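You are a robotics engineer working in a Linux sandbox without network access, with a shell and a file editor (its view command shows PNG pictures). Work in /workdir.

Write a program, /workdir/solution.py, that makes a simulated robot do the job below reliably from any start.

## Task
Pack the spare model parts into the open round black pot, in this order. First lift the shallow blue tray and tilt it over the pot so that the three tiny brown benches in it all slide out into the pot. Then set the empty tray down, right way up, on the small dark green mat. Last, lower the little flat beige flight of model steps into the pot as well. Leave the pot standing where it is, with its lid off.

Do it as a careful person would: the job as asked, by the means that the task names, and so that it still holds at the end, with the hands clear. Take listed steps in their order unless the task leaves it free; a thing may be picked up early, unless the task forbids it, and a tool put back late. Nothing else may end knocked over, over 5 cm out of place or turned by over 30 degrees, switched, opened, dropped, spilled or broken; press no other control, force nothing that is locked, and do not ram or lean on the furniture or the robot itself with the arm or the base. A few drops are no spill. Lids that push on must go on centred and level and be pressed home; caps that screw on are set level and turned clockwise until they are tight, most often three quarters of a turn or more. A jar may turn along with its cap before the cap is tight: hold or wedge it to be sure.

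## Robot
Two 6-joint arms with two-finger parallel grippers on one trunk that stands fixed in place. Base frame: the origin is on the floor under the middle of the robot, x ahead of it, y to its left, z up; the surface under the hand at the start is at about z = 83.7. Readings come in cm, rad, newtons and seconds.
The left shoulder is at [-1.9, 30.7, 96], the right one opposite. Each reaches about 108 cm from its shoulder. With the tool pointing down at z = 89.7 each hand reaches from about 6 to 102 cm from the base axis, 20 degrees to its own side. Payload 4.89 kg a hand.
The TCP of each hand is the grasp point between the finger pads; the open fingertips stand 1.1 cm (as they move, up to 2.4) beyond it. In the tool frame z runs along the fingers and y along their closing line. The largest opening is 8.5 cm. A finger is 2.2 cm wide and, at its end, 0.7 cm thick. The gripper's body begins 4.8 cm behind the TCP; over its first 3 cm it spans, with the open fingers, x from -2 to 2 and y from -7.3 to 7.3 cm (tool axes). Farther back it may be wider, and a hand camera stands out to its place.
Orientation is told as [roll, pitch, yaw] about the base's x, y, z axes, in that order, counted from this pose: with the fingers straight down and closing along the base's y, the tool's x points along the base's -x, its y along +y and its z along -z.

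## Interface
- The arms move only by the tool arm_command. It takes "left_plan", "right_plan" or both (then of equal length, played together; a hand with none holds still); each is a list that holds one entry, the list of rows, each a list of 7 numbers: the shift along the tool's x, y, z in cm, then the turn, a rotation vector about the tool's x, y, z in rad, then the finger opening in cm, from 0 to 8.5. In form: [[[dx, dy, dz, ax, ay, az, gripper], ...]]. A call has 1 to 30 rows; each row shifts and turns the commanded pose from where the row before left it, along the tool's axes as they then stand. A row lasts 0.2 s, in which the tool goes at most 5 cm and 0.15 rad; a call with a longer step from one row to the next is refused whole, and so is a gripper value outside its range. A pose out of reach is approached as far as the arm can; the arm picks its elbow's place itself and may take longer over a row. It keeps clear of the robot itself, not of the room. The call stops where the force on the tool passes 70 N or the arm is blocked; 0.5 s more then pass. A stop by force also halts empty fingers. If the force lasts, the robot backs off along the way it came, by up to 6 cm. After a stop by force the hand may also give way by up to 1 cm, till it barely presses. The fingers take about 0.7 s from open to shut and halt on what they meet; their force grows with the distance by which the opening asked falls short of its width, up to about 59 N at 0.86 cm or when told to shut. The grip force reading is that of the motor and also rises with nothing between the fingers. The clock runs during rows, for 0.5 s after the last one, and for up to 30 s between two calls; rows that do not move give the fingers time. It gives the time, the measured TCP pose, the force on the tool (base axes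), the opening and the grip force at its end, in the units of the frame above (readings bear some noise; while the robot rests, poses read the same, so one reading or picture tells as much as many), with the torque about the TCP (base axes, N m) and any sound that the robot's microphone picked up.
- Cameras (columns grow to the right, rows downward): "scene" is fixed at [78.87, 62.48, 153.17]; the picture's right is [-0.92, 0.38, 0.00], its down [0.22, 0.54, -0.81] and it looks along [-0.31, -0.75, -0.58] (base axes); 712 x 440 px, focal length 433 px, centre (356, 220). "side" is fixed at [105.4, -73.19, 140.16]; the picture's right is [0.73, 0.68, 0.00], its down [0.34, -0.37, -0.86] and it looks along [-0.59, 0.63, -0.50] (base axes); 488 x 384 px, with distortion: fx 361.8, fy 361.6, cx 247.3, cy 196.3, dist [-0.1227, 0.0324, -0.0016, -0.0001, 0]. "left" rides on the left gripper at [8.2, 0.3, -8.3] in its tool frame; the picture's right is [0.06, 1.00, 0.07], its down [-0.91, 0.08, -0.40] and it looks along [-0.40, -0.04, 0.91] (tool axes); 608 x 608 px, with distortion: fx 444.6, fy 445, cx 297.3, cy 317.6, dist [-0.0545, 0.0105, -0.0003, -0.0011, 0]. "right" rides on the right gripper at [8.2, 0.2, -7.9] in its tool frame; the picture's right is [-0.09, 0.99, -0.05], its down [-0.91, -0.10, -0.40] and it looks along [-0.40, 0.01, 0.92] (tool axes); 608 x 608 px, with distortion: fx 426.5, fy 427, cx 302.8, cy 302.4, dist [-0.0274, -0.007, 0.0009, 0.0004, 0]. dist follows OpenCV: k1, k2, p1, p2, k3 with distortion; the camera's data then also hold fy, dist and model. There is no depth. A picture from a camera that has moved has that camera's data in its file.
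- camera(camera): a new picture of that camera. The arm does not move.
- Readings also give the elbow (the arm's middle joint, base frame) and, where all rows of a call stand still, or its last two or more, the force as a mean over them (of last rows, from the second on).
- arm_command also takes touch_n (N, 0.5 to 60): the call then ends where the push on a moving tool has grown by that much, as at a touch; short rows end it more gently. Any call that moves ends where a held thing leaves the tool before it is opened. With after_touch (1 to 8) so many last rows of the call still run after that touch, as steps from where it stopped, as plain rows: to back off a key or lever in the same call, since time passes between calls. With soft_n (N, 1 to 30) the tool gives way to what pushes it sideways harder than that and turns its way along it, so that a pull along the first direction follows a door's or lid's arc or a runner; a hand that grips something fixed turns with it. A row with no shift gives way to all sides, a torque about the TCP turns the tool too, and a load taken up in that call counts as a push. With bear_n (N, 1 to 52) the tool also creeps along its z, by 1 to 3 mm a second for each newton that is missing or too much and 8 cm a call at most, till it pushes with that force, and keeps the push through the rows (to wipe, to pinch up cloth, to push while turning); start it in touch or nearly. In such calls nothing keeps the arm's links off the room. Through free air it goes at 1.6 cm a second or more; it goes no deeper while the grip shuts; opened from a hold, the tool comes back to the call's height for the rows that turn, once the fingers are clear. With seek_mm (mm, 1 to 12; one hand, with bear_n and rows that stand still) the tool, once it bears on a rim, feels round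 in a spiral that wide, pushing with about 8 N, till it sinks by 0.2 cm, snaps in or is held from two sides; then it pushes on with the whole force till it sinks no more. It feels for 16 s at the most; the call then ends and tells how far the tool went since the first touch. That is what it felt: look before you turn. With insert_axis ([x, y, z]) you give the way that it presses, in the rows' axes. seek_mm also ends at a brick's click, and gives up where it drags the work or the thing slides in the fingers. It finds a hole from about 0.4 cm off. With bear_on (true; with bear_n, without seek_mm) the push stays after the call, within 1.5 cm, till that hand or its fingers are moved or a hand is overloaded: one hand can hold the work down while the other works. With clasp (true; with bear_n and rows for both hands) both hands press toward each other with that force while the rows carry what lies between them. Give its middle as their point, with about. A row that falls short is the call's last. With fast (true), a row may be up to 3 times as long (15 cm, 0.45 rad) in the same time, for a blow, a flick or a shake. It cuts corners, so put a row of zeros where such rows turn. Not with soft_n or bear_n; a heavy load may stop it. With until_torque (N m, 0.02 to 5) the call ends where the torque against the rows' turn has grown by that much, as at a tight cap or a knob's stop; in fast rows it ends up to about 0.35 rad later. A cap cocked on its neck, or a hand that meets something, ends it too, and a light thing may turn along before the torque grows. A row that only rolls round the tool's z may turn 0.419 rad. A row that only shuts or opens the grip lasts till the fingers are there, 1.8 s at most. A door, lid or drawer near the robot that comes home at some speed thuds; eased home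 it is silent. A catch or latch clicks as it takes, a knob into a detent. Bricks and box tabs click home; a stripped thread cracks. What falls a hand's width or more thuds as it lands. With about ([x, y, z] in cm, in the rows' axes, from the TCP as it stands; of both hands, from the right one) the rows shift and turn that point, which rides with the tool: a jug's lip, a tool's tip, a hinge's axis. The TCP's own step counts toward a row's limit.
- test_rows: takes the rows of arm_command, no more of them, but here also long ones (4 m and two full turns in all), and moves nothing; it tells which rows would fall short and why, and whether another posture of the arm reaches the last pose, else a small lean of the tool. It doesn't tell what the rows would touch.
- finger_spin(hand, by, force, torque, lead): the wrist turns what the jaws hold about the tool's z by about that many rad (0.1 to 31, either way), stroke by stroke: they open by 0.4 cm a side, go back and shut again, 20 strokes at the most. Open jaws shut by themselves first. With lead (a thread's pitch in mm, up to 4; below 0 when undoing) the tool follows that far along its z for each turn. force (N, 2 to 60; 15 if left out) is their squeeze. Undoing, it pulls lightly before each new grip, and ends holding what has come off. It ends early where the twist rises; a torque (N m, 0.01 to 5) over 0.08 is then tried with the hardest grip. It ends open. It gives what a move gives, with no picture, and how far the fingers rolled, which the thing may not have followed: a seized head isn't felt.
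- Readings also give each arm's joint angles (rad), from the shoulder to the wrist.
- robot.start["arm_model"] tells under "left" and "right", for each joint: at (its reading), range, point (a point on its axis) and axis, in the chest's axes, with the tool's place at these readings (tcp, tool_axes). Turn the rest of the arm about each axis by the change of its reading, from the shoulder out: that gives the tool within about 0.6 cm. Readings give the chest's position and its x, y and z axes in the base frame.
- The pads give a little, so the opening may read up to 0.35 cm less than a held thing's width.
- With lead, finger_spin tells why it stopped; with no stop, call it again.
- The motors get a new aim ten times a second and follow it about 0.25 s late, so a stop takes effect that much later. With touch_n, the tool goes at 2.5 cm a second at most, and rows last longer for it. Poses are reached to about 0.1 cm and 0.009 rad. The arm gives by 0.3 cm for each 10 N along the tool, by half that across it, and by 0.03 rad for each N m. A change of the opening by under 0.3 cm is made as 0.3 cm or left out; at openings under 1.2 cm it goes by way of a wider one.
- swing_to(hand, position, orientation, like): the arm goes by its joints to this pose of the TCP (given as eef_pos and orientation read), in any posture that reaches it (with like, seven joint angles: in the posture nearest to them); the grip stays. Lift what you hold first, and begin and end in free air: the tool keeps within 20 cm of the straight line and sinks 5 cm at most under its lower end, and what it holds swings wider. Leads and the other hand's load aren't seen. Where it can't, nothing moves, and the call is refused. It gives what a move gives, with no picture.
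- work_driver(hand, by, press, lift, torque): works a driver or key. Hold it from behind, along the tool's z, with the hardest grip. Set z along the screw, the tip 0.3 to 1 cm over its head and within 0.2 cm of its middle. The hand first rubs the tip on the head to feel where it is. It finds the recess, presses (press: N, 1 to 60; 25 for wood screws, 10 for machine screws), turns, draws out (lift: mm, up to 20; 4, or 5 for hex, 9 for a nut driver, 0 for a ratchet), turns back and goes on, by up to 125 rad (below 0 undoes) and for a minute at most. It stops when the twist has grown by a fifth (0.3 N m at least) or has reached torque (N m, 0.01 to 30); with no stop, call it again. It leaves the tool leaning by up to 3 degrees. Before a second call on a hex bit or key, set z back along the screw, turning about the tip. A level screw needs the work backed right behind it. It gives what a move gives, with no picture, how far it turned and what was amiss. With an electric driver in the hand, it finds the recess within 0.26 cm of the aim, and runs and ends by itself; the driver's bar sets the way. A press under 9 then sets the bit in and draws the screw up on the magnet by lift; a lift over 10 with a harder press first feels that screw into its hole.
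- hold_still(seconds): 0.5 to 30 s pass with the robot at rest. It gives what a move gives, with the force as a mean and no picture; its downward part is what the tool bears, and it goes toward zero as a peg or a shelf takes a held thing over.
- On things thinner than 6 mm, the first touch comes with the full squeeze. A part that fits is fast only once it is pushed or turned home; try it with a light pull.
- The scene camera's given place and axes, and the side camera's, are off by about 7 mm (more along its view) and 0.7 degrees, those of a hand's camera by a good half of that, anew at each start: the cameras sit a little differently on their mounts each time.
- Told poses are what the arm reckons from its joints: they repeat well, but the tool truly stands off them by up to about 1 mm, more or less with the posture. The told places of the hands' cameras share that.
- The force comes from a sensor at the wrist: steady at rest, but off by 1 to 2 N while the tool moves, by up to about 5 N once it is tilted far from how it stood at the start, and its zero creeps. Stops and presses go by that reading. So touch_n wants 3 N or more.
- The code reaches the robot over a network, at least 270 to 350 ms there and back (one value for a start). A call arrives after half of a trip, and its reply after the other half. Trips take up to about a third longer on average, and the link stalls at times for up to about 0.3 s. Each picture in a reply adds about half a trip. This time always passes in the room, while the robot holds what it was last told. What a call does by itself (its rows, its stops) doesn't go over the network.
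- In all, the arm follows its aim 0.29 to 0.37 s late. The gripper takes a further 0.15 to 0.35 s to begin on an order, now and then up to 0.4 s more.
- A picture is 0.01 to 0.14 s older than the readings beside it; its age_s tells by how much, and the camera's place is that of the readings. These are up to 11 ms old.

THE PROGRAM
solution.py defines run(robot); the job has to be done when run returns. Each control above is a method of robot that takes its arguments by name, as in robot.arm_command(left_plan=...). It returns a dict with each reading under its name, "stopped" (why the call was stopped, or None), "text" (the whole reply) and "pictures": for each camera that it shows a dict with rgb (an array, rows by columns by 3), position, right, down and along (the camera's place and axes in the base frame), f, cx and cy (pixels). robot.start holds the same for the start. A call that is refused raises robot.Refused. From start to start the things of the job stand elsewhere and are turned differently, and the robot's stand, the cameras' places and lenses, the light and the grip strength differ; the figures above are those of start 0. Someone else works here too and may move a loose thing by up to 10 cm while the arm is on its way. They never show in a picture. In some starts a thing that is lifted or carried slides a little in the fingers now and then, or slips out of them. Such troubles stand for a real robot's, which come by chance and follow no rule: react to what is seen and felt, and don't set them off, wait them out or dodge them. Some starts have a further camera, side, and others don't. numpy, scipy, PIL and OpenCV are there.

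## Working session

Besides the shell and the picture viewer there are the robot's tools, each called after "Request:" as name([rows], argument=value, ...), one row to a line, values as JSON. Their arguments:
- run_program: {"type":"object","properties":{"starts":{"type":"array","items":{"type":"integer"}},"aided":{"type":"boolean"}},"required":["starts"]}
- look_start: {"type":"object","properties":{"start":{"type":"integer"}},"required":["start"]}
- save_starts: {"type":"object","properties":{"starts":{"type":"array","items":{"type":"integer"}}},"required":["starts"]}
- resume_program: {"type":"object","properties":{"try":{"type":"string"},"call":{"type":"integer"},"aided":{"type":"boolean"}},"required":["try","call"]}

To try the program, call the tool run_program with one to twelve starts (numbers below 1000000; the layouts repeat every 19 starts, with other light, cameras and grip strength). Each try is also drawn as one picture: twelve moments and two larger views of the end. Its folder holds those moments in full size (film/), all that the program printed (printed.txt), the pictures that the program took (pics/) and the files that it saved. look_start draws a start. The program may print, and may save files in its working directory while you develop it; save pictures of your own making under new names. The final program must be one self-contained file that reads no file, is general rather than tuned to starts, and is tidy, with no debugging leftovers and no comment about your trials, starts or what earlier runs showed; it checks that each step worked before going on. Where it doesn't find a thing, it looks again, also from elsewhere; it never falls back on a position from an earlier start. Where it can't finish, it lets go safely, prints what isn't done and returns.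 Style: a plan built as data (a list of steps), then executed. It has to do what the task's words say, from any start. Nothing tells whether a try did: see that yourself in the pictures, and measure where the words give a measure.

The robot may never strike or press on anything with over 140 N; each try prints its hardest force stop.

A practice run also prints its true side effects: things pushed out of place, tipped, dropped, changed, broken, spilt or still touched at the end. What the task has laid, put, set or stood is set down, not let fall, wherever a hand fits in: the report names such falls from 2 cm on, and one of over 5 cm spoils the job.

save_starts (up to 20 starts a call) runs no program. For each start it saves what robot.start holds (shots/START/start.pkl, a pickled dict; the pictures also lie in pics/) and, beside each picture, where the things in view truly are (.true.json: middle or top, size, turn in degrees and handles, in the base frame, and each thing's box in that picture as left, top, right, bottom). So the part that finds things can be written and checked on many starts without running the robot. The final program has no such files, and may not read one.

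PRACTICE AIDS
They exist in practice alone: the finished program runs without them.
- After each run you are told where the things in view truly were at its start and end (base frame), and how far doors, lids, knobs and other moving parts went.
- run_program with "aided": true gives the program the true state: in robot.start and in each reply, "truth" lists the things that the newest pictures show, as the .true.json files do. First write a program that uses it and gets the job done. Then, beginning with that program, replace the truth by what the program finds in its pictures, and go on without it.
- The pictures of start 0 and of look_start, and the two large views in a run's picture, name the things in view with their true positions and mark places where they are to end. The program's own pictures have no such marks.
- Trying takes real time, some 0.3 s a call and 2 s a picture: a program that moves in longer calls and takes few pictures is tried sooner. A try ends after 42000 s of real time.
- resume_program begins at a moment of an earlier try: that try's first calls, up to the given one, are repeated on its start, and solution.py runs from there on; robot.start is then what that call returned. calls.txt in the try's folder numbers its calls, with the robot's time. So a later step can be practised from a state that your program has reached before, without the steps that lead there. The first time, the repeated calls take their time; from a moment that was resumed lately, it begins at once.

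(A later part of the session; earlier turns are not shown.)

```bash
cd /workdir && sed -n 420,600p src/f_job.py; cat src/e_scene.py; cat src/d_robot.py
```

```text
        clear = steep.raised(self.things[POT].size[2] + 0.8)
        rig.move(hand, [clear], stride=1.0, twist=4.0)
        rig.move(hand, [steep.raised(-0.8)], stride=0.35, touch=5.0)
        self.feel_load()
        self.descents += 1
        short = rig.pose(hand).p[2] - steep.p[2]
        if short > (1.8 if self.descents < 3 else 2.8):
            rig.move(hand, [clear], stride=1.0)
            raise Setback("the steps met something above the pot's floor")
        with suppress(FellShort):
            rig.move(hand, [flat.raised(short + 0.1)], twist=1.0, touch=4.0)
        self.release(self.scene.table + POT_FLOOR)
        self.steps_in_pot = True
        rig.grip(hand, rig.gap(hand) + 0.45, rows=4)
        rig.move(hand, [rig.pose(hand).raised(3.0)], stride=0.6)
        rig.move(hand, [rig.above(hand, self.scene.table + TRAVEL_HEIGHT)], stride=1.2)

    # ---- beginning, end and setbacks

    def survey(self):
        self.scene.survey([hand for hand in HANDS if not (self.load and hand == self.hand)])

    def inspect(self):
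        """Look into the pot for the steps, and once more at the tray."""
        scene = self.scene
        hand = self.hand = max(HANDS, key=lambda hand: SIDE[hand] * self.things[POT].middle[1])
        scene.rest(OTHER[hand])
        views = (scene.look_at(hand, self.things[POT].top, ways) for ways in (FROM_OVERHEAD, FROM_ABOVE))
        self.steps_in_pot = any(steps_in(scene.find(POT, hand, [view]), view) for view in views)
        if not self.steps_in_pot:
            raise Setback("the steps are not to be seen in the pot")
        self.check_tray(hand, [])
        self.inspected = True

    def withdraw(self):
        for hand in HANDS:
            self.scene.rest(hand)
        self.hands_clear = True

    def recover(self, setback):
        """Get into a state from which the plan can go on."""
        rig, hand = self.rig, self.hand
        if self.load and isinstance(setback, Slipped):
            if self.load is STEPS and POT in self.things:
                self.steps_in_pot = flat_distance(self.held().middle, self.things[POT].middle) < self.things[POT].size[0]
            self.release(self.scene.table)
        if self.load is TRAY:
            self.level_tray()
        if hand:
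            if not self.load:
                rig.grip(hand, max(rig.gap(hand) + 0.5, PINCH_OPENING))
            rig.move(hand, [rig.above(hand, self.scene.table + 14)], stride=1.5)

    def give_up(self):
        if self.load:
            self.put_aside()
        self.withdraw()


# ---------------------------------------------------------------------------------------- plan

@dataclass(frozen=True)
class Step:
    name: str
    act: object
    done: object
    attempts: int


PLAN = [
    Step("find the things", Job.survey, lambda job: all(kind in job.things for kind in NEEDED), 4),
    Step("lift the tray", Job.lift_tray, lambda job: job.load is TRAY or job.tray_on_mat, 7),
    Step("pour the benches into the pot", Job.pour, lambda job: job.poured, 5),
    Step("set the tray on the mat", Job.set_tray_on_mat, lambda job: job.tray_on_mat, 5),
    Step("lift the steps", Job.lift_steps, lambda job: job.load is STEPS or job.steps_in_pot, 14),
    Step("lower the steps into the pot", Job.lower_steps, lambda job: job.steps_in_pot, 12),
    Step("check the result", Job.inspect, lambda job: job.inspected, 6),
    Step("draw the hands back", Job.withdraw, lambda job: job.hands_clear, 3),
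]


def execute(plan, job):
    """Keep doing the first step that is not done, so that a lost grip leads back to taking hold again."""
    attempts = dict.fromkeys(plan, 0)
    while step := next((step for step in plan if not step.done(job)), None):
        if attempts[step] == step.attempts:
            return False
        attempts[step] += 1
        try:
            step.act(job)
        except Setback as setback:
            print(f"{step.name}: {setback}")
            with suppress(Setback):
                job.recover(setback)
    return True


def run(robot):
    job = Job(robot)
    if execute(PLAN, job):
        print("done")
        return
    undone = [step.name for step in PLAN if not step.done(job)]
    with suppress(Setback):
        job.give_up()
    print("not done: " + "; ".join(undone))
# --------------------------------------------------------------------------------------- scene

NEEDED = (TRAY, POT, MAT, STEPS)
TRAVEL_HEIGHT = 17.0

# A sweep aims both cameras so far ahead and to the side, from such a distance and from several sides.
SWEEPS = ((66, 21, 40), (58, 42, 46), (50, 20, 46))
SWEEP_SIDES = ((0, 10), (65, 28), (0, 40), (-65, 28))

# Ways of looking at a point: distance, heading (toward the other hand's side), slant off the vertical.
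FROM_NEAR = ((25, 0, 16), (28, 40, 25), (36, 40, 40))
FROM_NEAR_MAT = ((30, 0, 14), (32, 30, 24), (38, 40, 40))
FROM_OVERHEAD = ((24, 0, 3), (26, 20, 12), (28, 40, 22))
FROM_ABOVE = ((40, 30, 14), (42, 60, 24), (46, 70, 42))
FROM_ASIDE = ((44, 70, 40), (50, 70, 45))
FROM_BEHIND = ((42, -10, 35), (50, 20, 45))
FROM_AFAR = ((50, 40, 50), (60, 70, 55), (60, 95, 50), (65, 40, 58), (75, 60, 60))


class Scene:
    """What the robot has seen of the table and the things on it, and how it moves about to see more."""

    def __init__(self, rig):
        self.rig = rig
        self.things, self.sizes = {}, {}
        self.table = min(rig.pose(hand).p[2] for hand in HANDS) - 36
        self.measured = False

    def resting(self, but=None):
        return [thing for kind, thing in self.things.items() if kind is not but and not thing.held]

    def room(self, points, but):
        """How near the points come to the other things on the table."""
        return min((thing.distance(points).min() - thing.kind.fringe for thing in self.resting(but)), default=np.inf)

    def rest(self, hand):
        """Take an empty hand out of the way, back beside its own shoulder."""
        rig = self.rig
        goal = Pose(at_height(rig.arms[hand].points[0] + [34, 0, 0], self.table + 36), tool_axes(0))
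        rig.move(hand, rig.route(hand, goal, self.table + TRAVEL_HEIGHT))

    def make_way(self, hand, path):
        if self.rig.clearance(hand, path) < 1.5:
            self.rest(OTHER[hand])

    def travel(self, hand, goal, height=TRAVEL_HEIGHT, **how):
        rig = self.rig
        poses = rig.route(hand, goal, self.table + height)
        path = rig.reaches(hand, poses)
        if path is None:
            raise Setback(f"the {hand} hand cannot get there")
        self.make_way(hand, path)
        rig.move(hand, poses, **how)

    def aim(self, hand, target, ways):
        """Point a hand's camera at the target in the first of the ways that is open to it, if any is."""
        rig = self.rig
        for distance, heading, slant in (*ways, *FROM_AFAR):
            goal = rig.look_pose(hand, target, distance, -SIDE[hand] * heading, slant)
            if not rig.in_sight(hand, goal, target):
                continue
            if rig.pose(hand).near(goal, 2.0, 5.0):
                return
            poses = rig.route(hand, goal, self.table + TRAVEL_HEIGHT)
            path = rig.reaches(hand, poses)
            clear = path and rig.clearance(hand, path) > min(2.0, rig.clearance(hand, path[:1]) - 0.5)
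            if clear and rig.allows(hand, poses):
                rig.move(hand, poses, opening=WIDE_OPEN)
                return

    def look_at(self, hand, target, ways):
        self.aim(hand, target, ways)
        return self.rig.look(hand)

    def sweep(self, hands, ahead, aside, distance):
        rig, views = self.rig, []
        targets = {hand: np.array([ahead, SIDE[hand] * aside, self.table]) for hand in hands}
        if len(hands) == 1 or self.measured:
            for hand, target in targets.items():
                views += [self.look_at(hand, target, [(distance, *side)]) for side in SWEEP_SIDES]
                self.rest(hand)
            return views
        for side in SWEEP_SIDES:
            goals = {hand: rig.look_pose(hand, target, distance, *side) for hand, target in targets.items()}
            rig.move_both({hand: goal if rig.reaches(hand, [goal]) else rig.pose(hand) for hand, goal in goals.items()})
            views += [rig.look(hand) for hand in hands]
        return views

    def measure(self, views):
        """Calibrate the cameras and find the table's height from these views."""
        rig, pairs = self.rig, match_views(views)
        rig.corrections = calibrate(pairs)
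        rig.gains = {hand: grey_gains([view for view in views if view.name == hand]) for hand in HANDS}
        for view in views:
            rig.develop(view)
        table = table_height(pairs)
        if table is not None:
            self.table, self.measured = table, True

    def matches(self, kind, views, centre, extent):
        """What the views show that could be this thing, in any of the postures that it can lie in."""
        found = []
        for posture in POSTURES.get(kind, (kind,)):
            size = np.sort(self.sizes[kind])[np.argsort(np.argsort(posture.size))] if kind in self.sizes else None
            found += search(posture, views, centre, extent, size)
        return sorted(found, key=lambda thing: -thing.score)

    def survey(self, hands):
        """Look the table over with the free hands until all that is needed has been found."""
        views = [] if self.measured else list(self.rig.first_views)
        missing, best = [kind for kind in (*NEEDED, LID) if kind not in self.things], {}
        for sweep in SWEEPS:
            views += self.sweep(hands, *sweep)
            if not self.measured:
                self.measure(views)
            if self.measured:
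                found = {kind: self.matches(kind, views, np.array([66, 0, self.table]), (40, 72)) for kind in missing}
                best = {kind: things[0] for kind, things in found.items() if things}
                if all(kind is LID or kind in best and best[kind].score > 0.55 for kind in missing):
                    break
        self.things.update(best)
        self.sizes.update({kind: thing.size for kind, thing in best.items()})
        lost = [kind.name for kind in NEEDED if kind not in self.things]
        if lost:
            raise Setback("not found: " + ", ".join(lost))

    def unhidden(self, kind, views):
        """The views without what stands in front of a thing."""
        thing = self.things[kind]
        others = [other for other in self.things.values() if other is not thing and other.kind is not MAT]

        def depth(view, of):
            return np.linalg.norm(of.middle - view.pose.p)

        return [view.without([other for other in others if kind is MAT or depth(view, other) < depth(view, thing)])
                for view in views]

    def update(self, kind, views):
        """Bring a resting thing's place up to date from the views. False if they do not show it."""
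        old = self.things[kind]
        views = self.unhidden(kind, views)
        best = fit_either_way(old, views, RESTING)
        if not best.sure or best.support < 0.75:
            centre = at_height(old.pose.p, self.table)
            best = max([best, *self.matches(kind, views, centre, (22, 22))], key=lambda thing: thing.sure * thing.score)
        if best.sure:
            self.things[kind] = best
        return best.sure

    def remeasure(self, kind, view):
        """Take a thing's length and width from a near view, if that shows it well."""
        thing = fit_either_way(self.things[kind], self.unhidden(kind, [view]), REMEASURED)
        if thing.seen > 0.6 and thing.support > 0.85 and np.all(np.abs(thing.size - self.things[kind].size) < 0.5):
            self.things[kind], self.sizes[kind] = thing, thing.size

    def find(self, kind, hand, views):
        """Where a resting thing is now; if the views do not show it, `hand` looks again from elsewhere."""
        looks = iter((FROM_ABOVE, FROM_ASIDE, FROM_BEHIND))
        while not self.update(kind, views):
            ways = next(looks, None)
            if ways is None:
                del self.things[kind]
                raise Setback(f"the {kind.name} is no longer to be seen there")
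            views = [*views, self.look_at(hand, self.things[kind].middle, ways)]
        return self.things[kind]


# --------------------------------------------------------------------------------------- robot

class Setback(Exception):
    """A step did not go as it should; it may be tried again."""


class Slipped(Setback):
    """What the hand held is no longer in it."""


class FellShort(Setback):
    """The arm could not follow a move to its end."""


class Arm:
    """Kinematics of one arm, to tell beforehand what it reaches and where its links will be."""

    def __init__(self, model, chest):
        self.used = [i for i, axis in enumerate(model["axis"]) if np.linalg.norm(axis) > 0.5]
        self.at, self.range, axes, points = (np.array(model[key], float)[self.used]
                                             for key in ("at", "range", "axis", "point"))
        self.axes = axes / np.linalg.norm(axes, axis=1, keepdims=True) @ chest.R.T
        self.points = chest.place(points)
        axes = Rotation.from_matrix(np.array(model["tool_axes"], float).T).as_matrix()
        self.tool = chest @ Pose(np.array(model["tcp"], float), axes)

    def outward(self, point):
        """The heading in which the arm stretches to reach a point."""
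        return heading_of(point - self.points[0])

    def forward(self, q):
        p, R, points, axes = np.zeros(3), np.eye(3), [], []
        for axis, point, angle in zip(self.axes, self.points, q - self.at):
            points.append(p + R @ point)
            axes.append(R @ axis)
            R = R @ cv2.Rodrigues(axis * angle)[0]
            p = points[-1] - R @ point
        return Pose(p, R) @ self.tool, np.array(points), np.array(axes)

    def solve(self, pose, q):
        """Joint angles near `q` that give the pose with room to spare, or None."""
        for _ in range(40):
            tool, points, axes = self.forward(q)
            error = np.concatenate([(pose.p - tool.p) / 30, Rotation.from_matrix(pose.R @ tool.R.T).as_rotvec()])
            if np.abs(error).max() < 1e-3:
                within = np.all(q > self.range[:, 0] + 0.08) and np.all(q < self.range[:, 1] - 0.08)
                return q if within and q[2] > 0.25 and abs(np.sin(q[4])) > 0.25 else None
            J = np.vstack([np.cross(axes, tool.p - points).T / 30, axes.T])
            step = np.linalg.solve(J.T @ J + 1e-3 * np.eye(6), J.T @ error)
            q = q + step * min(1.0, 0.35 / np.abs(step).max())
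        return None

    def follow(self, poses, q):
        """Joint angles for each of the poses in turn, or None if one is out of reach."""
        path = []
        for pose in poses:
            q = self.solve(pose, q)
            if q is None:
                return None
            path.append(q)
        return path

    def limbs(self, q):
        """Forearm, wrist, hand and camera as (end, end, radius)."""
        tool, points, _ = self.forward(q)
        wrist, back, palm, stem, lens = tool.place([[0, 0, -24], [0, 0, -26], [0, 0, -10], [-2, 0, -11], [8, 0, -10]])
        return [(points[2], points[3], 5.5), (points[3], points[4], 5.5), (points[4], wrist, 5.5),
                (back, palm, 4.5), (stem, lens, 3.2)]

    def spheres(self, q):
        limbs = self.limbs(q) + [(*self.forward(q)[0].place([[0, -4, -2], [0, 4, -2]]), 4.0)]
        return np.array([[*(a + t * (b - a)), r] for a, b, r in limbs for t in np.linspace(0, 1, 5)])

    def wrist_height(self, q):
        """The lowest point of the wrist, which hangs under the hand when that is level."""
        return self.forward(q)[1][3:5, 2].min() - 5.0


def between(a, b, count):
    turning = Rotation.from_matrix(a.R.T @ b.R).as_rotvec()
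    return [Pose(a.p + t * (b.p - a.p), a.R @ Rotation.from_rotvec(t * turning).as_matrix())
            for t in np.arange(1, count + 1) / count]


def subdivided(start, poses, stride, twist):
    steps = []
    for a, b in zip([start, *poses], poses):
        distance, angle = a.apart(b)
        steps += between(a, b, max(1, int(np.ceil(max(distance / stride, angle / twist)))))
    return steps


class Rig:
    """The robot's controls, in terms of poses and views."""

    def __init__(self, robot):
        self.robot = robot
        self.reading = robot.start
        chest = Pose(np.array(robot.start["chest position"], float), np.array(robot.start["chest axes"], float).T)
        self.arms = {hand: Arm(robot.start["arm_model"][hand], chest) for hand in HANDS}
        self.opening = {hand: WIDE_OPEN for hand in HANDS}
        self.corrections, self.gains = {}, {}
        pictures = robot.start.get("pictures", {})
        self.first_views = [self.view(hand, pictures[hand]) if hand in pictures else self.look(hand) for hand in HANDS]
        self.mounts = {view.name: self.pose(view.name).inverse() @ view.told for view in self.first_views}

    def pose(self, hand):
        axes = Rotation.from_euler("xyz", self.reading[hand + "_orientation"]).as_matrix() @ tool_axes(0)
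        return Pose(np.array(self.reading[hand + "_eef_pos"], float), axes)

    def joints(self, hand):
        return np.array(self.reading[hand + "_joint angles"], float)[self.arms[hand].used]

    def gap(self, hand):
        return float(self.reading[hand + "_finger_gap"])

    def look(self, hand):
        return self.view(hand, self.robot.camera(camera=hand)["pictures"][hand])

    def view(self, name, picture):
        view = View(name, picture)
        for hand in HANDS:
            for part in hand_parts(self.gap(hand)):
                view.hide(self.pose(hand).place(part), 22 if hand == name else 8)
        ball = np.vstack([ring(np.sqrt(1 - z * z), z, 10) for z in (-0.95, -0.6, 0, 0.6, 0.95)])
        for a, b, radius in self.arms[OTHER[name]].limbs(self.joints(OTHER[name])):
            view.hide(np.vstack([a + radius * ball, b + radius * ball]), 4)
        return self.develop(view) if self.corrections else view

    def develop(self, view):
        view.pose = view.told @ self.corrections[view.name]
        view.maps = colour_maps(view, self.gains[view.name])
        return view

    def look_pose(self, hand, target, distance, heading, slant):
        """The pose from which the camera sees `target` clear of the fingers, `slant` off the vertical."""
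        mount = self.mounts[hand]
        axes = tool_axes(heading, slant + 7 - np.degrees(np.arcsin(-mount.R[0, 2])))
        sight = np.sin(np.radians(slant)) * direction(heading) - np.cos(np.radians(slant)) * UP
        return Pose(target - distance * sight - axes @ mount.p, axes)

    def in_sight(self, hand, pose, target):
        """Whether the other arm stays out of the line from the camera, with the hand at this pose, to the target."""
        lens = (pose @ self.mounts[hand]).p
        line = lens + np.linspace(0, 0.7, 20)[:, None] * (target - lens)
        other = self.arms[OTHER[hand]].spheres(self.joints(OTHER[hand]))
        return bool((np.linalg.norm(line[:, None] - other[:, :3], axis=2) > other[:, 3]).all())

    def above(self, hand, height):
        """The hand's pose raised to at least this height, and drawn in as far as it takes to reach that."""
        here = self.pose(hand)
        up, outward = here.at_height(max(here.p[2], height)), direction(self.arms[hand].outward(here.p))
        return next((pose for pose in (up.shifted(-by * outward) for by in range(16)) if self.reaches(hand, [pose])), up)

    def route(self, hand, goal, height):
        """Up to `height`, across and down again, turning the way round that the wrist allows."""
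        start, outward = self.pose(hand), self.arms[hand].outward
        first, last = (outward(pose.p) + wrap(tool_heading(pose) - outward(pose.p)) for pose in (start, goal))
        up, over = self.above(hand, height), goal.at_height(max(goal.p[2], height))
        turned = Pose(over.p, turn(UP, first - last) @ over.R)
        across = [Pose(pose.p, turn(UP, (last - first) * (i + 1) / 4) @ pose.R)
                  for i, pose in enumerate(between(up, turned, 4))]
        return [up, *across, goal]

    def reaches(self, hand, poses):
        """The joint angles along the poses from where the hand is, or None."""
        return self.arms[hand].follow(poses, self.joints(hand))

    def allows(self, hand, poses):
        """Whether the robot, which keeps clear of itself, would follow the poses as it stands now."""
        try:
            return "fall short" not in self.robot.test_rows(**{hand + "_plan": [self.rows(hand, poses)]})["text"]
        except self.robot.Refused:
            return False

    def clearance(self, hand, path):
        """How near an arm comes to the other one on a path of joint angles."""
        other = self.arms[OTHER[hand]].spheres(self.joints(OTHER[hand]))
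        own = np.vstack([self.arms[hand].spheres(q) for q in path])
        return float((np.linalg.norm(own[:, None, :3] - other[:, :3], axis=2) - own[:, 3:] - other[:, 3]).min())

    def command(self, rows, **options):
        try:
            self.reading = self.robot.arm_command(**{hand + "_plan": [plan] for hand, plan in rows.items()}, **options)
        except self.robot.Refused as refusal:
            raise Setback(f"a move was refused: {refusal}") from None
        stopped = self.reading["stopped"] or ""
        if "left the tool" in stopped:
            raise Slipped("it slipped out of the fingers")
        return stopped

    def rows(self, hand, steps):
        changes = [a.inverse() @ b for a, b in zip([self.pose(hand), *steps], steps)]
        return [[*map(float, c.p), *map(float, Rotation.from_matrix(c.R).as_rotvec()), self.opening[hand]]
                for c in changes]

    def move(self, hand, poses, stride=3.5, twist=7.5, opening=None, touch=None):
        """Go through the poses, `stride` cm and `twist` degrees a row. True if a touch of `touch` N ended it."""
        if opening is not None:
            self.opening[hand] = float(np.clip(opening, 0, WIDE_OPEN))
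        rows = self.rows(hand, subdivided(self.pose(hand), poses, stride, twist))
        for i in range(0, len(rows), 30):
            stopped = self.command({hand: rows[i:i + 30]}, **({"touch_n": touch} if touch else {}))
            if stopped and touch and "blocked" not in stopped:
                return True
            if stopped:
                raise Setback(stopped)
        if not self.pose(hand).near(poses[-1], 1.0, 3.5):
            raise FellShort(f"the {hand} hand fell short of its goal")
        return False

    def move_both(self, goals):
        count = max(len(subdivided(self.pose(hand), [goal], 3.5, 7.5)) for hand, goal in goals.items())
        rows = {hand: self.rows(hand, between(self.pose(hand), goal, count)) for hand, goal in goals.items()}
        for i in range(0, count, 30):
            stopped = self.command({hand: plan[i:i + 30] for hand, plan in rows.items()})
            if stopped:
                raise Setback(stopped)

    def grip(self, hand, opening, rows=2):
        """Set the fingers with the hand at rest; gives the gap that they end at."""
        self.opening[hand] = float(np.clip(opening, 0, WIDE_OPEN))
        self.command({hand: [[0.0] * 6 + [self.opening[hand]]] * rows})
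        return self.gap(hand)
```

```bash
cd /workdir && cat src/a_geometry.py src/b_view.py
```

```text
"""Pour the benches from the tray into the pot, put the tray on the mat, lower the steps into the pot.

Lengths are in cm in the base frame; angles are in degrees unless a name says otherwise.
"""
import copy
import itertools
from contextlib import suppress
from dataclasses import dataclass, replace

import cv2
import numpy as np
from scipy.optimize import least_squares
from scipy.spatial.transform import Rotation

UP = np.array([0.0, 0.0, 1.0])
HANDS = ("left", "right")
SIDE = {"left": 1, "right": -1}
OTHER = {"left": "right", "right": "left"}
WIDE_OPEN = 8.5
PAD_HALF_WIDTH = 1.1


# ------------------------------------------------------------------------------------ geometry

def turn(axis, angle):
    axis = np.asarray(axis, float)
    return Rotation.from_rotvec(axis / np.linalg.norm(axis) * np.radians(angle)).as_matrix()


def direction(heading):
    return turn(UP, heading)[:, 0]


def heading_of(vector):
    return float(np.degrees(np.arctan2(vector[1], vector[0])))


def wrap(angle, period=360.0):
    return (angle + period / 2) % period - period / 2


def flat_distance(a, b):
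    return float(np.hypot(a[0] - b[0], a[1] - b[1]))


def at_height(point, z):
    return np.array([point[0], point[1], z], float)


@dataclass(frozen=True, eq=False)
class Pose:
    p: np.ndarray
    R: np.ndarray

    def __matmul__(self, other):
        return Pose(self.p + self.R @ other.p, self.R @ other.R)

    def inverse(self):
        return Pose(-self.R.T @ self.p, self.R.T)

    def place(self, points):
        return np.asarray(points, float) @ self.R.T + self.p

    def shifted(self, by):
        return Pose(self.p + by, self.R)

    def raised(self, by):
        return self.shifted(by * UP)

    def at_height(self, z):
        return Pose(at_height(self.p, z), self.R)

    def apart(self, other):
        """Distance and angle to another pose."""
        angle = Rotation.from_matrix(self.R.T @ other.R).magnitude()
        return float(np.linalg.norm(self.p - other.p)), float(np.degrees(angle))

    def near(self, other, distance, angle):
        shift, twist = self.apart(other)
        return shift <= distance and twist <= angle

    def over(self, other):
        return self.near(other.at_height(self.p[2]), 1.5, 10.0)

    @property
    def yaw(self):
        return heading_of(self.R[:, 0])

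    @property
    def tilt(self):
        return float(np.degrees(np.arccos(np.clip(self.R[2, 2], -1, 1))))


def tool_axes(heading, lean=0.0):
    """Fingers down and leaning toward `heading`; the hand's camera trails behind them."""
    return turn(UP, heading) @ turn([0, 1, 0], -lean) @ np.diag([-1.0, 1.0, -1.0])


def tool_heading(pose):
    return wrap(heading_of(pose.R[:, 1]) - 90)


def tip_reach(opening):
    """How far the fingertips stand beyond the TCP."""
    return float(np.sqrt(5.75 ** 2 - (opening / 2 - 0.55) ** 2) - 3.3)


def corners(xs, ys, zs):
    return np.array(list(itertools.product(xs, ys, zs)), float)


def ring(radius, z, count=36):
    a = np.linspace(0, 2 * np.pi, count, endpoint=False)
    return np.stack([radius * np.cos(a), radius * np.sin(a), np.full(count, z)], 1)


def finger_ends(opening):
    """The pads and what backs them, as convex pieces in the tool frame."""
    half, tip = opening / 2, tip_reach(opening)
    return [corners((-width, width), (s * half, s * (half + thickness)), (tip - 4, tip - short))
            for s in (1, -1) for width, thickness, short in ((1.15, 0.8, 0), (0.9, 1.4, 0.5))]


def hand_parts(opening):
    """Convex pieces of the fingers, their linkage and the palm, in the tool frame."""
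    half, tip = opening / 2, tip_reach(opening)
    linkages = [np.vstack([corners((-1.5, 1.5), (s * half, s * (half + 1.6)), (tip - 3.7,)),
                           corners((-2, 2), (s * half, s * (half + 3.2)), (tip - 4.4,)),
                           corners((-2, 2), (s * 1.0, s * 7.0), (-8,))]) for s in (1, -1)]
    return [*finger_ends(opening), *linkages, corners((-2, 2), (-4.2, 4.2), (-9, -4.8))]


def hand_points(opening):
    """Points spread through the hand and its camera."""
    parts = [*hand_parts(opening), corners((6.7, 10.2), (-2.2, 2.2), (-11.5, -8.2))]
    return np.array([a + t * (b - a) for part in parts for a, b in itertools.permutations(part, 2) for t in (0, 0.35)])


# ------------------------------------------------------------------------------------ pictures

class View:
    """One picture, the pose of its camera, and the pixels that the robot does not hide."""

    def __init__(self, name, picture):
        self.name = name
        self.rgb = np.ascontiguousarray(picture["rgb"], np.uint8)
        axes = np.array([picture["right"], picture["down"], picture["along"]], float).T
        self.told = Pose(np.array(picture["position"], float), Rotation.from_matrix(axes).as_matrix())
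        self.pose = self.told
        self.f = float(picture["f"])
        self.K = np.array([[self.f, 0, picture["cx"] - 0.5],
                           [0, picture.get("fy", self.f), picture["cy"] - 0.5], [0, 0, 1]], float)
        self.dist = np.array(picture.get("dist", np.zeros(5)), float)
        self.free = np.zeros(self.rgb.shape[:2], np.uint8)
        self.free[3:-3, 3:-3] = 1
        self.smooth = cv2.GaussianBlur(self.rgb.astype(np.float32), (0, 0), 0.8)
        self.maps = {}

    def project(self, points):
        c = (np.asarray(points, float) - self.pose.p) @ self.pose.R
        depth = np.maximum(c[..., 2], 0.5)
        x, y = c[..., 0] / depth, c[..., 1] / depth
        k1, k2, p1, p2, k3 = self.dist
        inside = x * x + y * y < 2.0
        r = np.minimum(x * x + y * y, 2.0)
        k = 1 + k1 * r + k2 * r ** 2 + k3 * r ** 3
        u = x * k + inside * (2 * p1 * x * y + p2 * (r + 2 * x * x))
        v = y * k + inside * (p1 * (r + 2 * y * y) + 2 * p2 * x * y)
        return np.stack([self.K[0, 2] + self.K[0, 0] * u, self.K[1, 2] + self.K[1, 1] * v], -1)

    def rays(self, pixels):
        """Unit rays through pixels, in the camera's axes."""
        xy = cv2.undistortPoints(np.asarray(pixels, float).reshape(-1, 1, 2), self.K, self.dist)[:, 0]
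        rays = np.column_stack([xy, np.ones(len(xy))])
        return rays / np.linalg.norm(rays, axis=1, keepdims=True)

    def on_plane(self, pixels, z):
        rays = self.rays(pixels) @ self.pose.R.T
        return self.pose.p + rays * ((z - self.pose.p[2]) / np.minimum(rays[:, 2], -1e-3))[:, None]

    def scale(self, point):
        """Pixels to the cm at a point."""
        return self.f / max(float((point - self.pose.p) @ self.pose.R[:, 2]), 3.0)

    def hull(self, points):
        pixels = self.project(points)
        return pixels[cv2.convexHull(pixels.astype(np.float32), returnPoints=False)[:, 0]]

    def silhouette(self, points, grow=0):
        mask = np.zeros_like(self.free)
        if ((points - self.pose.p) @ self.pose.R[:, 2]).max() > 1:
            outline = np.round(self.hull(points)).astype(np.int32)
            cv2.fillConvexPoly(mask, outline, 1)
            if grow:
                cv2.polylines(mask, [outline], True, 1, 2 * int(grow))
        return mask

    def hide(self, points, grow=0):
        self.free = self.free & (1 - self.silhouette(points, grow))

    def without(self, things):
        """The same view with these things hidden as well."""
        view = copy.copy(self)
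        for thing in things:
            view.hide(thing.points(), min(4 + 0.3 * self.scale(thing.middle), 20))
        return view

    def sees(self, points):
        ahead = (np.asarray(points, float) - self.pose.p) @ self.pose.R[:, 2] > 2
        return ahead & (sample(self.free, self.project(points), cv2.INTER_NEAREST) > 0)


def sample(image, pixels, method=cv2.INTER_LINEAR):
    grid = np.asarray(pixels, np.float32)
    if grid.ndim == 3:
        return cv2.remap(image, grid, None, method)
    return cv2.remap(image, grid.reshape(1, -1, 2), None, method)[0]


def tints(rgb):
    """Brightness, and how yellow (against blue) and how red (against green) colours are."""
    r, g, b = (np.asarray(rgb, np.float32)[..., i] + 4 for i in range(3))
    return (r + g + b) / 3, (r + g - 2 * b) / (r + g + 2 * b), (r - g) / (r + g)


def wood_mask(view):
    light, yellow, red = tints(cv2.GaussianBlur(view.rgb, (0, 0), 1.0))
    return (yellow > 0.27) & (red > -0.1) & (red < 0.33) & (light > 35) & (view.free > 0)


# ---------------------------------------------------------------------------- self-calibration

def cross_rays(origin_a, ray_a, origin_b, ray_b):
    """Where pairs of rays meet, the angle (rad) by which they miss, and the sine between them."""
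    normal = np.cross(ray_a, ray_b)
    sine = np.maximum(np.linalg.norm(normal, axis=1), 1e-6)
    base = origin_b - origin_a
    ta = np.sum(np.cross(base, ray_b) * normal, 1) / sine ** 2
    tb = np.sum(np.cross(base, ray_a) * normal, 1) / sine ** 2
    points = (origin_a + ray_a * ta[:, None] + origin_b + ray_b * tb[:, None]) / 2
    miss = normal @ base / sine / np.maximum(np.hypot(ta, tb), 1.0)
    return points, np.where(np.minimum(ta, tb) > 8, miss, 1.0), sine


def match_views(views):
    """Features seen in two views each, as (view, pixels, view, pixels), that fit the told poses."""
    sift = cv2.SIFT_create(nfeatures=2500, contrastThreshold=0.012, enable_precise_upscale=True)
    found = []
    for view in views:
        keys, codes = sift.detectAndCompute(cv2.cvtColor(view.rgb, cv2.COLOR_RGB2GRAY), view.free)
        if len(keys) > 10:
            found.append((view, np.array([k.pt for k in keys]), codes))
    pairs = []
    for (a, pixels_a, codes_a), (b, pixels_b, codes_b) in itertools.combinations(found, 2):
        best = [m for m, n in cv2.BFMatcher().knnMatch(codes_a, codes_b, k=2) if m.distance < 0.8 * n.distance]
        if not best:
            continue
        pa, pb = pixels_a[[m.queryIdx for m in best]], pixels_b[[m.trainIdx for m in best]]
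        _, miss, sine = cross_rays(a.told.p, a.rays(pa) @ a.told.R.T, b.told.p, b.rays(pb) @ b.told.R.T)
        keep = (np.abs(miss) < 0.035) & (sine > 0.08)
        if keep.any():
            pairs.append((a, pa[keep], b, pb[keep]))
    return pairs


def calibrate(pairs):
    """How each hand's camera truly sits: the correction that makes the matched rays meet."""
    rays = [(a, a.rays(pa), b, b.rays(pb)) for a, pa, b, pb in pairs]
    usual = np.tile([0.3, 0.3, 0.4, 0.006, 0.006, 0.006], 2)

    def corrections(x):
        return {hand: Pose(v[:3], Rotation.from_rotvec(v[3:]).as_matrix())
                for hand, v in zip(HANDS, (x * usual).reshape(2, 6))}

    def misses(x):
        fix, out = corrections(x), [0.5 * x]
        for a, ra, b, rb in rays:
            A, B = a.told @ fix[a.name], b.told @ fix[b.name]
            out.append(a.f * cross_rays(A.p, ra @ A.R.T, B.p, rb @ B.R.T)[1])
        return np.concatenate(out)

    x = np.zeros(12)
    for tolerance in (4.0, 1.5, 0.6):
        x = least_squares(misses, x, loss="cauchy", f_scale=tolerance, max_nfev=25).x
    return corrections(x)


def table_height(pairs):
    """The height shared by most of the features that lie amid bare wood; None if too few do."""
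    heights = [np.zeros(0)]
    amid = {a: cv2.blur(wood_mask(a).astype(np.float32), (25, 25)) for a in {pair[0] for pair in pairs}}
    for a, pa, b, pb in pairs:
        points, miss, sine = cross_rays(a.pose.p, a.rays(pa) @ a.pose.R.T, b.pose.p, b.rays(pb) @ b.pose.R.T)
        heights.append(points[(np.abs(miss) * a.f < 1.0) & (sine > 0.25) & (sample(amid[a], pa) > 0.8), 2])
    heights = np.concatenate(heights)
    together = np.abs(heights[:, None] - heights) < 0.3
    if len(heights) == 0 or together.sum(1).max() < 10:
        return None
    return float(np.median(heights[together[together.sum(1).argmax()]]))
```

```bash
cd /workdir && cat src/c_things.py; cat dev/rp.py dev/off.py dev/x_miss.py
```

```text
# -------------------------------------------------------------------------------------- things

def grey_gains(views):
    """Channel gains that take a camera's colour cast out, judged by the greyish parts of its pictures."""
    pixels = np.vstack([view.rgb[::4, ::4][view.free[::4, ::4] > 0] for view in views]).astype(np.float32)
    light, yellow, red = tints(pixels)
    grey = pixels[(np.abs(yellow) < 0.15) & (np.abs(red) < 0.12) & (light > 30) & (light < 235)]
    if len(grey) < 200:
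        return np.ones(3, np.float32)
    return 1 / np.median(grey / grey.mean(1, keepdims=True), axis=0)


def ramp(value, zero, one):
    return np.clip((value - zero) / (one - zero), 0, 1)


def colour_maps(view, gains):
    """For each colour of interest, how much each pixel looks like it (0 to 1)."""
    rgb = cv2.GaussianBlur(view.rgb.astype(np.float32), (0, 0), 1.0) * gains
    light, yellow, red = tints(rgb)
    chroma = (rgb[..., 0] + rgb[..., 1]) / 2 - rgb[..., 2]
    wood = wood_mask(view)
    wood_light, wood_chroma, wood_yellow = 105, 100, 0.55
    if wood.sum() > 3000:
        wood_light, wood_chroma, wood_yellow = (np.median(image[wood]) for image in (light, chroma, yellow))
    light = light / wood_light
    blue = ramp((rgb[..., 2] - rgb[..., 1]) / (rgb[..., 2] + rgb[..., 1] + 8), 0.06, 0.11) * ramp(yellow, -0.07, -0.12)
    green = ramp(red, -0.025, -0.06)
    maps = {
        "blue": blue * ramp(light, 0.2, 0.3),
        "black": ramp(chroma / wood_chroma, 0.42, 0.24) * ramp(light, 0.9, 0.6) * (1 - blue) * ramp(red, -0.1, -0.05),
        "green": green * ramp(yellow, -0.075, -0.035) * ramp(yellow, 0.4, 0.3) * ramp(light, 1.15, 0.8)
        * ramp(light, 0.17, 0.25),
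        "pale": ramp(yellow, -0.04, -0.02) * ramp(light, 0.35, 0.45),
        "beige": ramp(yellow, 0.005, 0.04) * ramp(yellow, 0.29, 0.21) * ramp(red, 0.0, 0.018) * ramp(red, 0.12, 0.085)
        * ramp(light, 0.45, 0.65),
        "brown": ramp(red, 0.05, 0.11) * ramp(light, 0.75, 0.55) * ramp(yellow - red, 0.2, 0.1),
        "wood": ramp(yellow / wood_yellow, 0.45, 0.65) * ramp(light, 0.28, 0.42) * ramp(red, -0.1, -0.06),
    }
    return {name: image.astype(np.float32) for name, image in maps.items()}


def revolved(*profile):
    return np.vstack([ring(radius, z, 48) for radius, z in profile])


def rounded_box(radius, aspect, *profile):
    """Outline of a box with rounded corners; the profile lists (inset, height)."""
    a = np.radians(np.concatenate([np.linspace(q, q + 90, 6) for q in (0, 90, 180, 270)]))
    sx, sy = np.repeat([1, -1, -1, 1], 6), np.repeat([1, 1, -1, -1], 6)
    return np.vstack([np.stack([sx * (0.5 - radius) + (radius - inset) * np.cos(a),
                                sy * (0.5 - radius * aspect) + (radius - inset) * aspect * np.sin(a),
                                np.full(len(a), z)], 1) for inset, z in profile])


def extruded(*section):
    return np.array([(x, y, z) for x in (-0.5, 0.5) for y, z in section])


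@dataclass(frozen=True, eq=False)
class Kind:
    """A colour, a convex shape within a unit box, and the rough size from which measuring starts.

    `symmetry` is the turn after which it looks the same (0 if round); fittings may stand out by `fringe`.
    """
    name: str
    colour: str
    size: tuple
    shape: np.ndarray
    symmetry: int
    least_fill: float = 0.55
    fringe: float = 0.0
    likely: float = 1.0


TRAY = Kind("tray", "blue", (13.2, 9.1, 2.55),
            rounded_box(0.07, 1.45, (0.025, 0), (0.003, 0.15), (0, 0.95), (0.008, 1)), 180)
POT = Kind("pot", "black", (11.2, 11.2, 6.8),
           revolved((0.42, 0), (0.48, 0.17), (0.5, 0.4), (0.49, 0.6), (0.447, 1)), 0, least_fill=0.35, fringe=2.5)
LID = Kind("lid", "black", (11.2, 11.2, 3.8), revolved((0.5, 0), (0.5, 0.45), (0.35, 0.85), (0.15, 1)), 0)
MAT = Kind("mat", "green", (23.3, 11.5, 0.4), corners((-0.5, 0.5), (-0.5, 0.5), (0.5, 1)), 180)
STEPS = Kind("steps", "beige", (7.1, 4.05, 1.2),
             extruded((-0.5, 0), (-0.5, 1), (-0.2, 1), (0.5, 0.25), (0.5, 0)), 360)
STEPS_ON_BACK = Kind("steps", "beige", (7.1, 1.2, 4.05),
                     extruded((-0.5, 0), (-0.5, 1), (-0.25, 1), (0.5, 0.3), (0.5, 0)), 360, likely=0.8)
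POSTURES = {STEPS: (STEPS, STEPS_ON_BACK)}


@dataclass(frozen=True, eq=False)
class Thing:
    """`pose` is the middle of its underside. `support` is the share of its visible outline that the
    pictures bear out, `fill` the share of its inside that has its colour, `seen` how much is in view."""
    kind: Kind
    pose: Pose
    size: np.ndarray
    held: bool = False
    support: float = 0.0
    fill: float = 0.0
    seen: float = 0.0

    def points(self, unit=None):
        return self.pose.place((self.kind.shape if unit is None else unit) * self.size)

    def at(self, pose):
        return replace(self, pose=pose).points()

    def distance(self, points):
        """From points to the box, or for a round thing the cylinder, that holds it; below 0 inside."""
        beyond = np.abs(self.pose.inverse().place(points) - self.size[2] / 2 * UP)
        if not self.kind.symmetry:
            beyond[:, 0], beyond[:, 1] = np.hypot(beyond[:, 0], beyond[:, 1]), 0
        beyond -= self.size / 2
        return np.linalg.norm(np.maximum(beyond, 0), axis=1) + np.minimum(beyond.max(1), 0)

    @property
    def middle(self):
        return self.pose.place([0, 0, self.size[2] / 2])

    @property
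    def top(self):
        return self.pose.place([0, 0, self.size[2]])

    @property
    def score(self):
        return self.kind.likely * self.support * self.fill * min(1.0, self.seen / 0.4)

    @property
    def sure(self):
        return self.support > 0.5 and self.fill > self.kind.least_fill and self.seen > 0.25


def outline_edges(thing, view, reach, count=100):
    """Walk round the thing's outline and look sideways, `reach` cm far, for the edge of its colour.

    Gives the unit points walked that are in view, their normals, the edges' pixels and their strengths.
    """
    shape, pixels = thing.kind.shape, view.project(thing.points())
    order = cv2.convexHull(pixels.astype(np.float32), returnPoints=False)[:, 0]
    a, b = order, np.roll(order, -1)
    sides = pixels[b] - pixels[a]
    lengths = np.maximum(np.linalg.norm(sides, axis=1), 1e-6)
    ends = np.cumsum(lengths)
    walked = (np.arange(count) + 0.5) * ends[-1] / count
    side = np.searchsorted(ends, walked)
    share = 1 - (ends[side] - walked) / lengths[side]
    unit = shape[a[side]] + share[:, None] * (shape[b[side]] - shape[a[side]])
    normals = (sides[:, ::-1] * [1, -1] / lengths[:, None])[side]
    start = view.project(thing.points(unit))

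    guard = 3
    span = int(np.clip(reach * view.scale(thing.middle), 3, 80))
    offsets = np.arange(-span - guard, span + guard + 1)
    grid = start[:, None] + offsets[:, None] * normals[:, None]
    free = sample(view.free, grid, cv2.INTER_NEAREST)
    colour, wood = sample(view.maps[thing.kind.colour], grid), sample(view.maps["wood"], grid)
    inner, outer = np.s_[:, :-2 * guard], np.s_[:, 2 * guard:]
    slope = np.linalg.norm(np.gradient(sample(view.smooth, grid), axis=1), axis=2)[:, guard:-guard]
    colour_ends, wood_begins = colour[inner] * (1 - 0.8 * colour[outer]), (1 - wood[inner]) * wood[outer]
    likely = colour_ends if thing.held else np.maximum(0.6 * colour_ends, 1.4 * wood_begins)
    response = slope * free[inner] * free[outer] * likely
    offsets = offsets[guard:-guard]
    peak = (np.sqrt(response) * np.exp(-0.4 * (offsets / span) ** 2))[:, 1:-1].argmax(1) + 1
    before, at, after = (slope[np.arange(count), peak + i] for i in (-1, 0, 1))
    fine = np.clip((after - before) / np.maximum(2 * (2 * at - before - after), 1e-3), -1, 1)
    edges = start + (offsets[peak] + fine)[:, None] * normals
    shown = view.sees(thing.points(unit)) & (free[:, span] > 0) & (free[:, span + 2 * guard] > 0)
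    return unit[shown], normals[shown], edges[shown], response[np.arange(count), peak][shown]


EDGE_STRENGTH = 2.5
SIZE_SPREAD = (0.22, 0.22, 0.4)
RESTING = (3, 3, 0, 0, 0, 20, 0, 0, 0)
UNMEASURED = (3, 3, 0, 0, 0, 20, 0.1, 0.1, 0.06)
REMEASURED = (1, 1, 0, 0, 0, 10, 0.03, 0.03, 0)
PINCHED = (1, 0, 1, 0, 8, 0, 0, 0, 0)


def judged(thing, views):
    """The thing with its support, fill and seen as these views give them."""
    hits, fills = [np.zeros(0)], [np.zeros(0)]
    core = thing.middle + 0.85 * (thing.points() - thing.middle)
    for view in views:
        unit, normals, edges, strength = outline_edges(thing, view, 0.25)
        miss = np.abs(np.sum((view.project(thing.points(unit)) - edges) * normals, 1))
        miss /= 1.2 + 0.1 * view.scale(thing.middle)
        hits.append((strength > EDGE_STRENGTH) * (miss < 1) * (1 - 0.1 * miss))
        fills.append(view.maps[thing.kind.colour][(view.silhouette(core) & view.free) > 0])
    hits, fills = np.concatenate(hits), np.concatenate(fills)
    return replace(thing, support=hits.sum() / max(len(hits), 1), fill=fills.sum() / max(len(fills), 1),
                   seen=len(hits) / 100)


def fit(thing, views, freedom, frame=None, reaches=(1.4, 0.8, 0.4, 0.25)):
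    """Move and size a thing until its outline lies on the edges in the views.

    `freedom` gives how far it may be expected to shift along and turn about the axes of `frame`
    (its own if left out), and by what share its length, width and height may differ.
    """
    first, frame = thing, frame or thing.pose
    freedom = np.array(freedom, float)
    if not thing.kind.symmetry:
        freedom[[5, 7]] = 0
    free = freedom > 0

    def varied(x):
        v = np.zeros(9)
        v[free] = x * freedom[free]
        if not first.kind.symmetry:
            v[7] = v[6]
        v[8] += (v[6] + v[7]) / 2
        change = Pose(v[:3], Rotation.from_rotvec(np.radians(v[3:6])).as_matrix())
        return replace(first, pose=frame @ change @ frame.inverse() @ first.pose, size=first.size * np.exp(v[6:]))

    def misses(x, found):
        moved, out = varied(x), [0.03 * x]
        for view, unit, normals, edges, weight in found:
            out.append(weight * np.sum((view.project(moved.points(unit)) - edges) * normals, 1))
        return np.concatenate(out)

    x = np.zeros(free.sum())
    views = [view for view in views if view.sees(thing.points()).any() or view.sees(thing.middle[None])[0]]
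    for reach in reaches:
        found = []
        for view in views:
            unit, normals, edges, strength = outline_edges(thing, view, reach)
            weight = np.sqrt(ramp(strength, 1.5, 10)) / min(view.scale(thing.middle), 25)
            found.append((view, unit, normals, edges, weight))
        x = least_squares(misses, x, args=(found,), loss="cauchy", f_scale=reach / 4, max_nfev=12).x
        thing = varied(x)
    return judged(thing, views)


def fit_either_way(thing, views, freedom):
    """Like fit, but a lopsided thing is also tried the other way round."""
    ways = [thing.pose @ Pose(np.zeros(3), turn(UP, yaw)) for yaw in range(0, max(thing.kind.symmetry, 1), 180)]
    return max((fit(replace(thing, pose=way), views, freedom) for way in ways), key=lambda fitted: fitted.score)


class Chart:
    """A level plane as the views show it, cell by cell."""
    CELL = 0.35

    def __init__(self, centre, extent):
        x, y = (centre[i] + np.arange(-extent[i], extent[i], self.CELL) for i in range(2))
        self.points = np.stack(np.broadcast_arrays(x[:, None], y[None, :], centre[2]), -1)

    def of(self, colour, views):
        """The mean of a colour over the views, and where any of them sees the plane."""
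        total, count = np.zeros((2, *self.points.shape[:2]), np.float32)
        for view in views:
            shown = view.sees(self.points)
            total += shown * sample(view.maps[colour], view.project(self.points))
            count += shown
        return total / np.maximum(count, 1), count > 0


def candidates(kind, size, views, centre, extent, most):
    """Poses on the plane through `centre` at which a patch of the thing's colour and size stands out."""
    chart = Chart(centre + UP * size[2] / 2, extent)
    colour, _ = chart.of(kind.colour, views)
    cells = int((np.hypot(size[0], size[1]) / 2 + 3) / Chart.CELL)
    x, y = np.mgrid[-cells:cells + 1, -cells:cells + 1] * Chart.CELL
    yaws = np.arange(-90, 90, 7.5) if kind.symmetry else np.zeros(1)
    scores = []
    for yaw in yaws:
        c, s, _ = direction(yaw)
        if kind.symmetry:
            outside = np.maximum(np.abs(c * x + s * y) - size[0] / 2, np.abs(c * y - s * x) - size[1] / 2)
        else:
            outside = np.hypot(x, y) - size[0] / 2
        core, band = outside < -0.04 * size[1], (outside > 0.04 * size[0] + 0.1 * size[2]) & (outside < 2)
        scores.append(cv2.filter2D(colour, -1, (core / core.sum() - band / band.sum()).astype(np.float32)))
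    score, best_yaw = np.max(scores, 0), yaws[np.argmax(scores, 0)]
    poses = []
    while len(poses) < most and score.max() > 0.25:
        cell = np.unravel_index(score.argmax(), score.shape)
        poses.append(Pose(at_height(chart.points[cell], centre[2]), turn(UP, best_yaw[cell])))
        score[np.linalg.norm(chart.points - chart.points[cell], axis=2) < 0.7 * size[0]] = 0
    return poses


def search(kind, views, centre, extent, size=None, most=3):
    """Everything that passes for this kind round `centre`; its size is measured unless given."""
    guess = np.array(kind.size if size is None else size, float)
    fits = [fit_either_way(Thing(kind, pose, guess), views, UNMEASURED if size is None else RESTING)
            for pose in candidates(kind, guess, views, centre, extent, most)]
    return [thing for thing in fits if thing.sure and np.all(np.abs(np.log(thing.size / guess)) < SIZE_SPREAD)]


from off import *
class Fake:
    """Replays a recorded run: Rig at call n, views of pictures."""
    def __init__(s,run):
        s.run=run; s.C=pickle.load(open(run+'/calls.pkl','rb')); s.files=dict(zip([n for n,c in enumerate(s.C) if c[0]=='camera'],[f for f in sorted(glob.glob(run+'/pics/*.png')) if '/000_' not in f])); s.start=s.reply(0); s.rig=Rig(s)
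    def reply(s,n):
        o=dict(s.C[n][2]); o['pictures']={k:dict(p,rgb=cv2.imread(s.files.get(n,'%s/pics/000_%s.png'%(s.run,k)))[...,::-1]) for k,p in o['pictures'].items()}; return o
    def at(s,n):
        while s.C[n][0] in('camera','test'): n-=1
        s.rig.reading=s.C[n][2]; return s.rig
    def view(s,n):
        s.at(n); (k,p),=s.reply(n)['pictures'].items(); v=s.rig.view(k,p); v.tag=str(n); return v
    def survey(s):
        s.scene=Scene(s.at(0)); V=s.rig.first_views+[s.view(n) for n in list(s.files)[:8]]
        for v in V[:2]: v.tag='0'
        s.scene.measure(V); s.V=V
        for kind in (*NEEDED,LID):
            F=s.scene.matches(kind,V,np.array([66,0,s.scene.table]),(40,72))
            if F: s.scene.things[kind]=F[0]; s.scene.sizes[kind]=F[0].size
        return s.scene

def show(ims,cols=4,w=380): mont(ims,'/workdir/dev/m.png',cols,w)
import sys,glob,pickle,time,os
import numpy as np
src=''.join(open(f).read() for f in sorted(glob.glob('/workdir/src/*.py')))
open('/workdir/dev/_sol.py','w').write(src)
sys.path.insert(0,'/workdir/dev')
from _sol import *
import _sol
from mont import mont
np.set_printoptions(precision=2,suppress=True,linewidth=200)
def toolpose(st,h): return Pose(np.array(st[h+'_eef_pos']),Rotation.from_euler('xyz',st[h+'_orientation']).as_matrix()@np.diag([-1.,1,-1]))
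def mkview(d):
    v=View(d['cam'],d['pic']); v.tag=d['tag']; v.truth=d.get('truth'); v.state=d['state']
    for h in HANDS:
        T=toolpose(d['state'],h)
        for part in hand_parts(d['state'][h+'_finger_gap']): v.hide(T.place(part),22 if h==d['cam'] else 4)
    return v
def load(run):
    return [mkview(d) for d in pickle.load(open(run+'/data.pkl','rb'))]
def loadcal(run):
    V=load(run); fx,z=pickle.load(open('/workdir/dev/cal_'+os.path.basename(run)+'.pkl','rb'))
    for v in V:
        if v.name in fx: v.pose=v.told@Pose(*fx[v.name])
    return V,z
def shade(v):
    im=v.rgb.copy(); c,_=cv2.findContours(v.free,cv2.RETR_LIST,cv2.CHAIN_APPROX_SIMPLE); cv2.drawContours(im,c,-1,(255,0,0),1); cv2.putText(im,v.tag+' '+v.name,(5,22),0,0.8,(255,255,255),2); return im
def prep(run):
    V,z=loadcal(run); V=[v for v in V if v.name in HANDS]
    S=[v for v in V if v.tag in('survey','start')]
    G={h:grey_gains([v for v in S if v.name==h]) for h in HANDS}
    for v in V: v.maps=colour_maps(v,G[v.name])
    return V,S,z
NAMES={'tray':'parts tray','pot':'airbrush cleaning pot','lid':'cleaning pot lid','mat':'small craft mat','steps':'model entrance steps'}
def tru(T,name):
    t=T[NAMES[name]]; c=np.array(t['centre']); s=np.array(t['size'])
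    if name=='pot': c=c+turn(UP,t['yaw'])@[0,(s[1]-s[0])/2,0]; s[1]=s[0]
    return c,s,t['yaw']
def err(th,T):
    c,s,y=tru(T,th.kind.name)
    return '%s d%s yaw %.1f ds%s sup %.2f fill %.2f seen %.1f'%(th.kind.name,(th.middle-c)[:2],wrap(th.pose.yaw-y,th.kind.symmetry) if th.kind.symmetry else 0,th.size-s,th.support,th.fill,th.seen)
def draw(v,things,crop=None):
    im=shade(v); k=1
    if crop is not None:
        c=v.project(crop.middle); r=crop.size[0]*.8*v.scale(crop.middle); k=300/r
        A=np.array([[k,0,300-k*c[0]],[0,k,300-k*c[1]]]); im=cv2.warpAffine(im,A,(600,600),flags=cv2.INTER_CUBIC)
    else: A=np.array([[1.,0,0],[0,1,0]])
    for t in things:
        cv2.polylines(im,[np.round((v.hull(t.points())@A[:,:2].T+A[:,2])*8).astype(np.int32)],True,(255,0,255),1,cv2.LINE_AA,3)
    return im

_pouring = pouring
def pouring(tray, grip, pot, heading, tilt):
    p = _pouring(tray, grip, pot, heading, tilt)
    return p.shifted(np.array(min([((65.9,-15.4),[0,7.5,1.]),((60.9,-21.8),[0,-3,1.]),((58.7,-10.9),[3.5,0,1.]),((52.4,-14),[-3.5,0,1.])],key=lambda e:flat_distance(e[0],pot.middle))[1])) if _MISS[0] else p
_MISS=[True]
_set = Job.set_tray_on_mat
def _set2(job):
    _MISS[0]=False; _set(job)
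    for hand in HANDS:
        job.scene.look_at(hand, (job.things[POT].pose.p+job.free_place)/2 if hand=='left' else job.things[POT].pose.p, FROM_ABOVE)
PLAN[3]=replace(PLAN[3],act=_set2)
del PLAN[4:]
```

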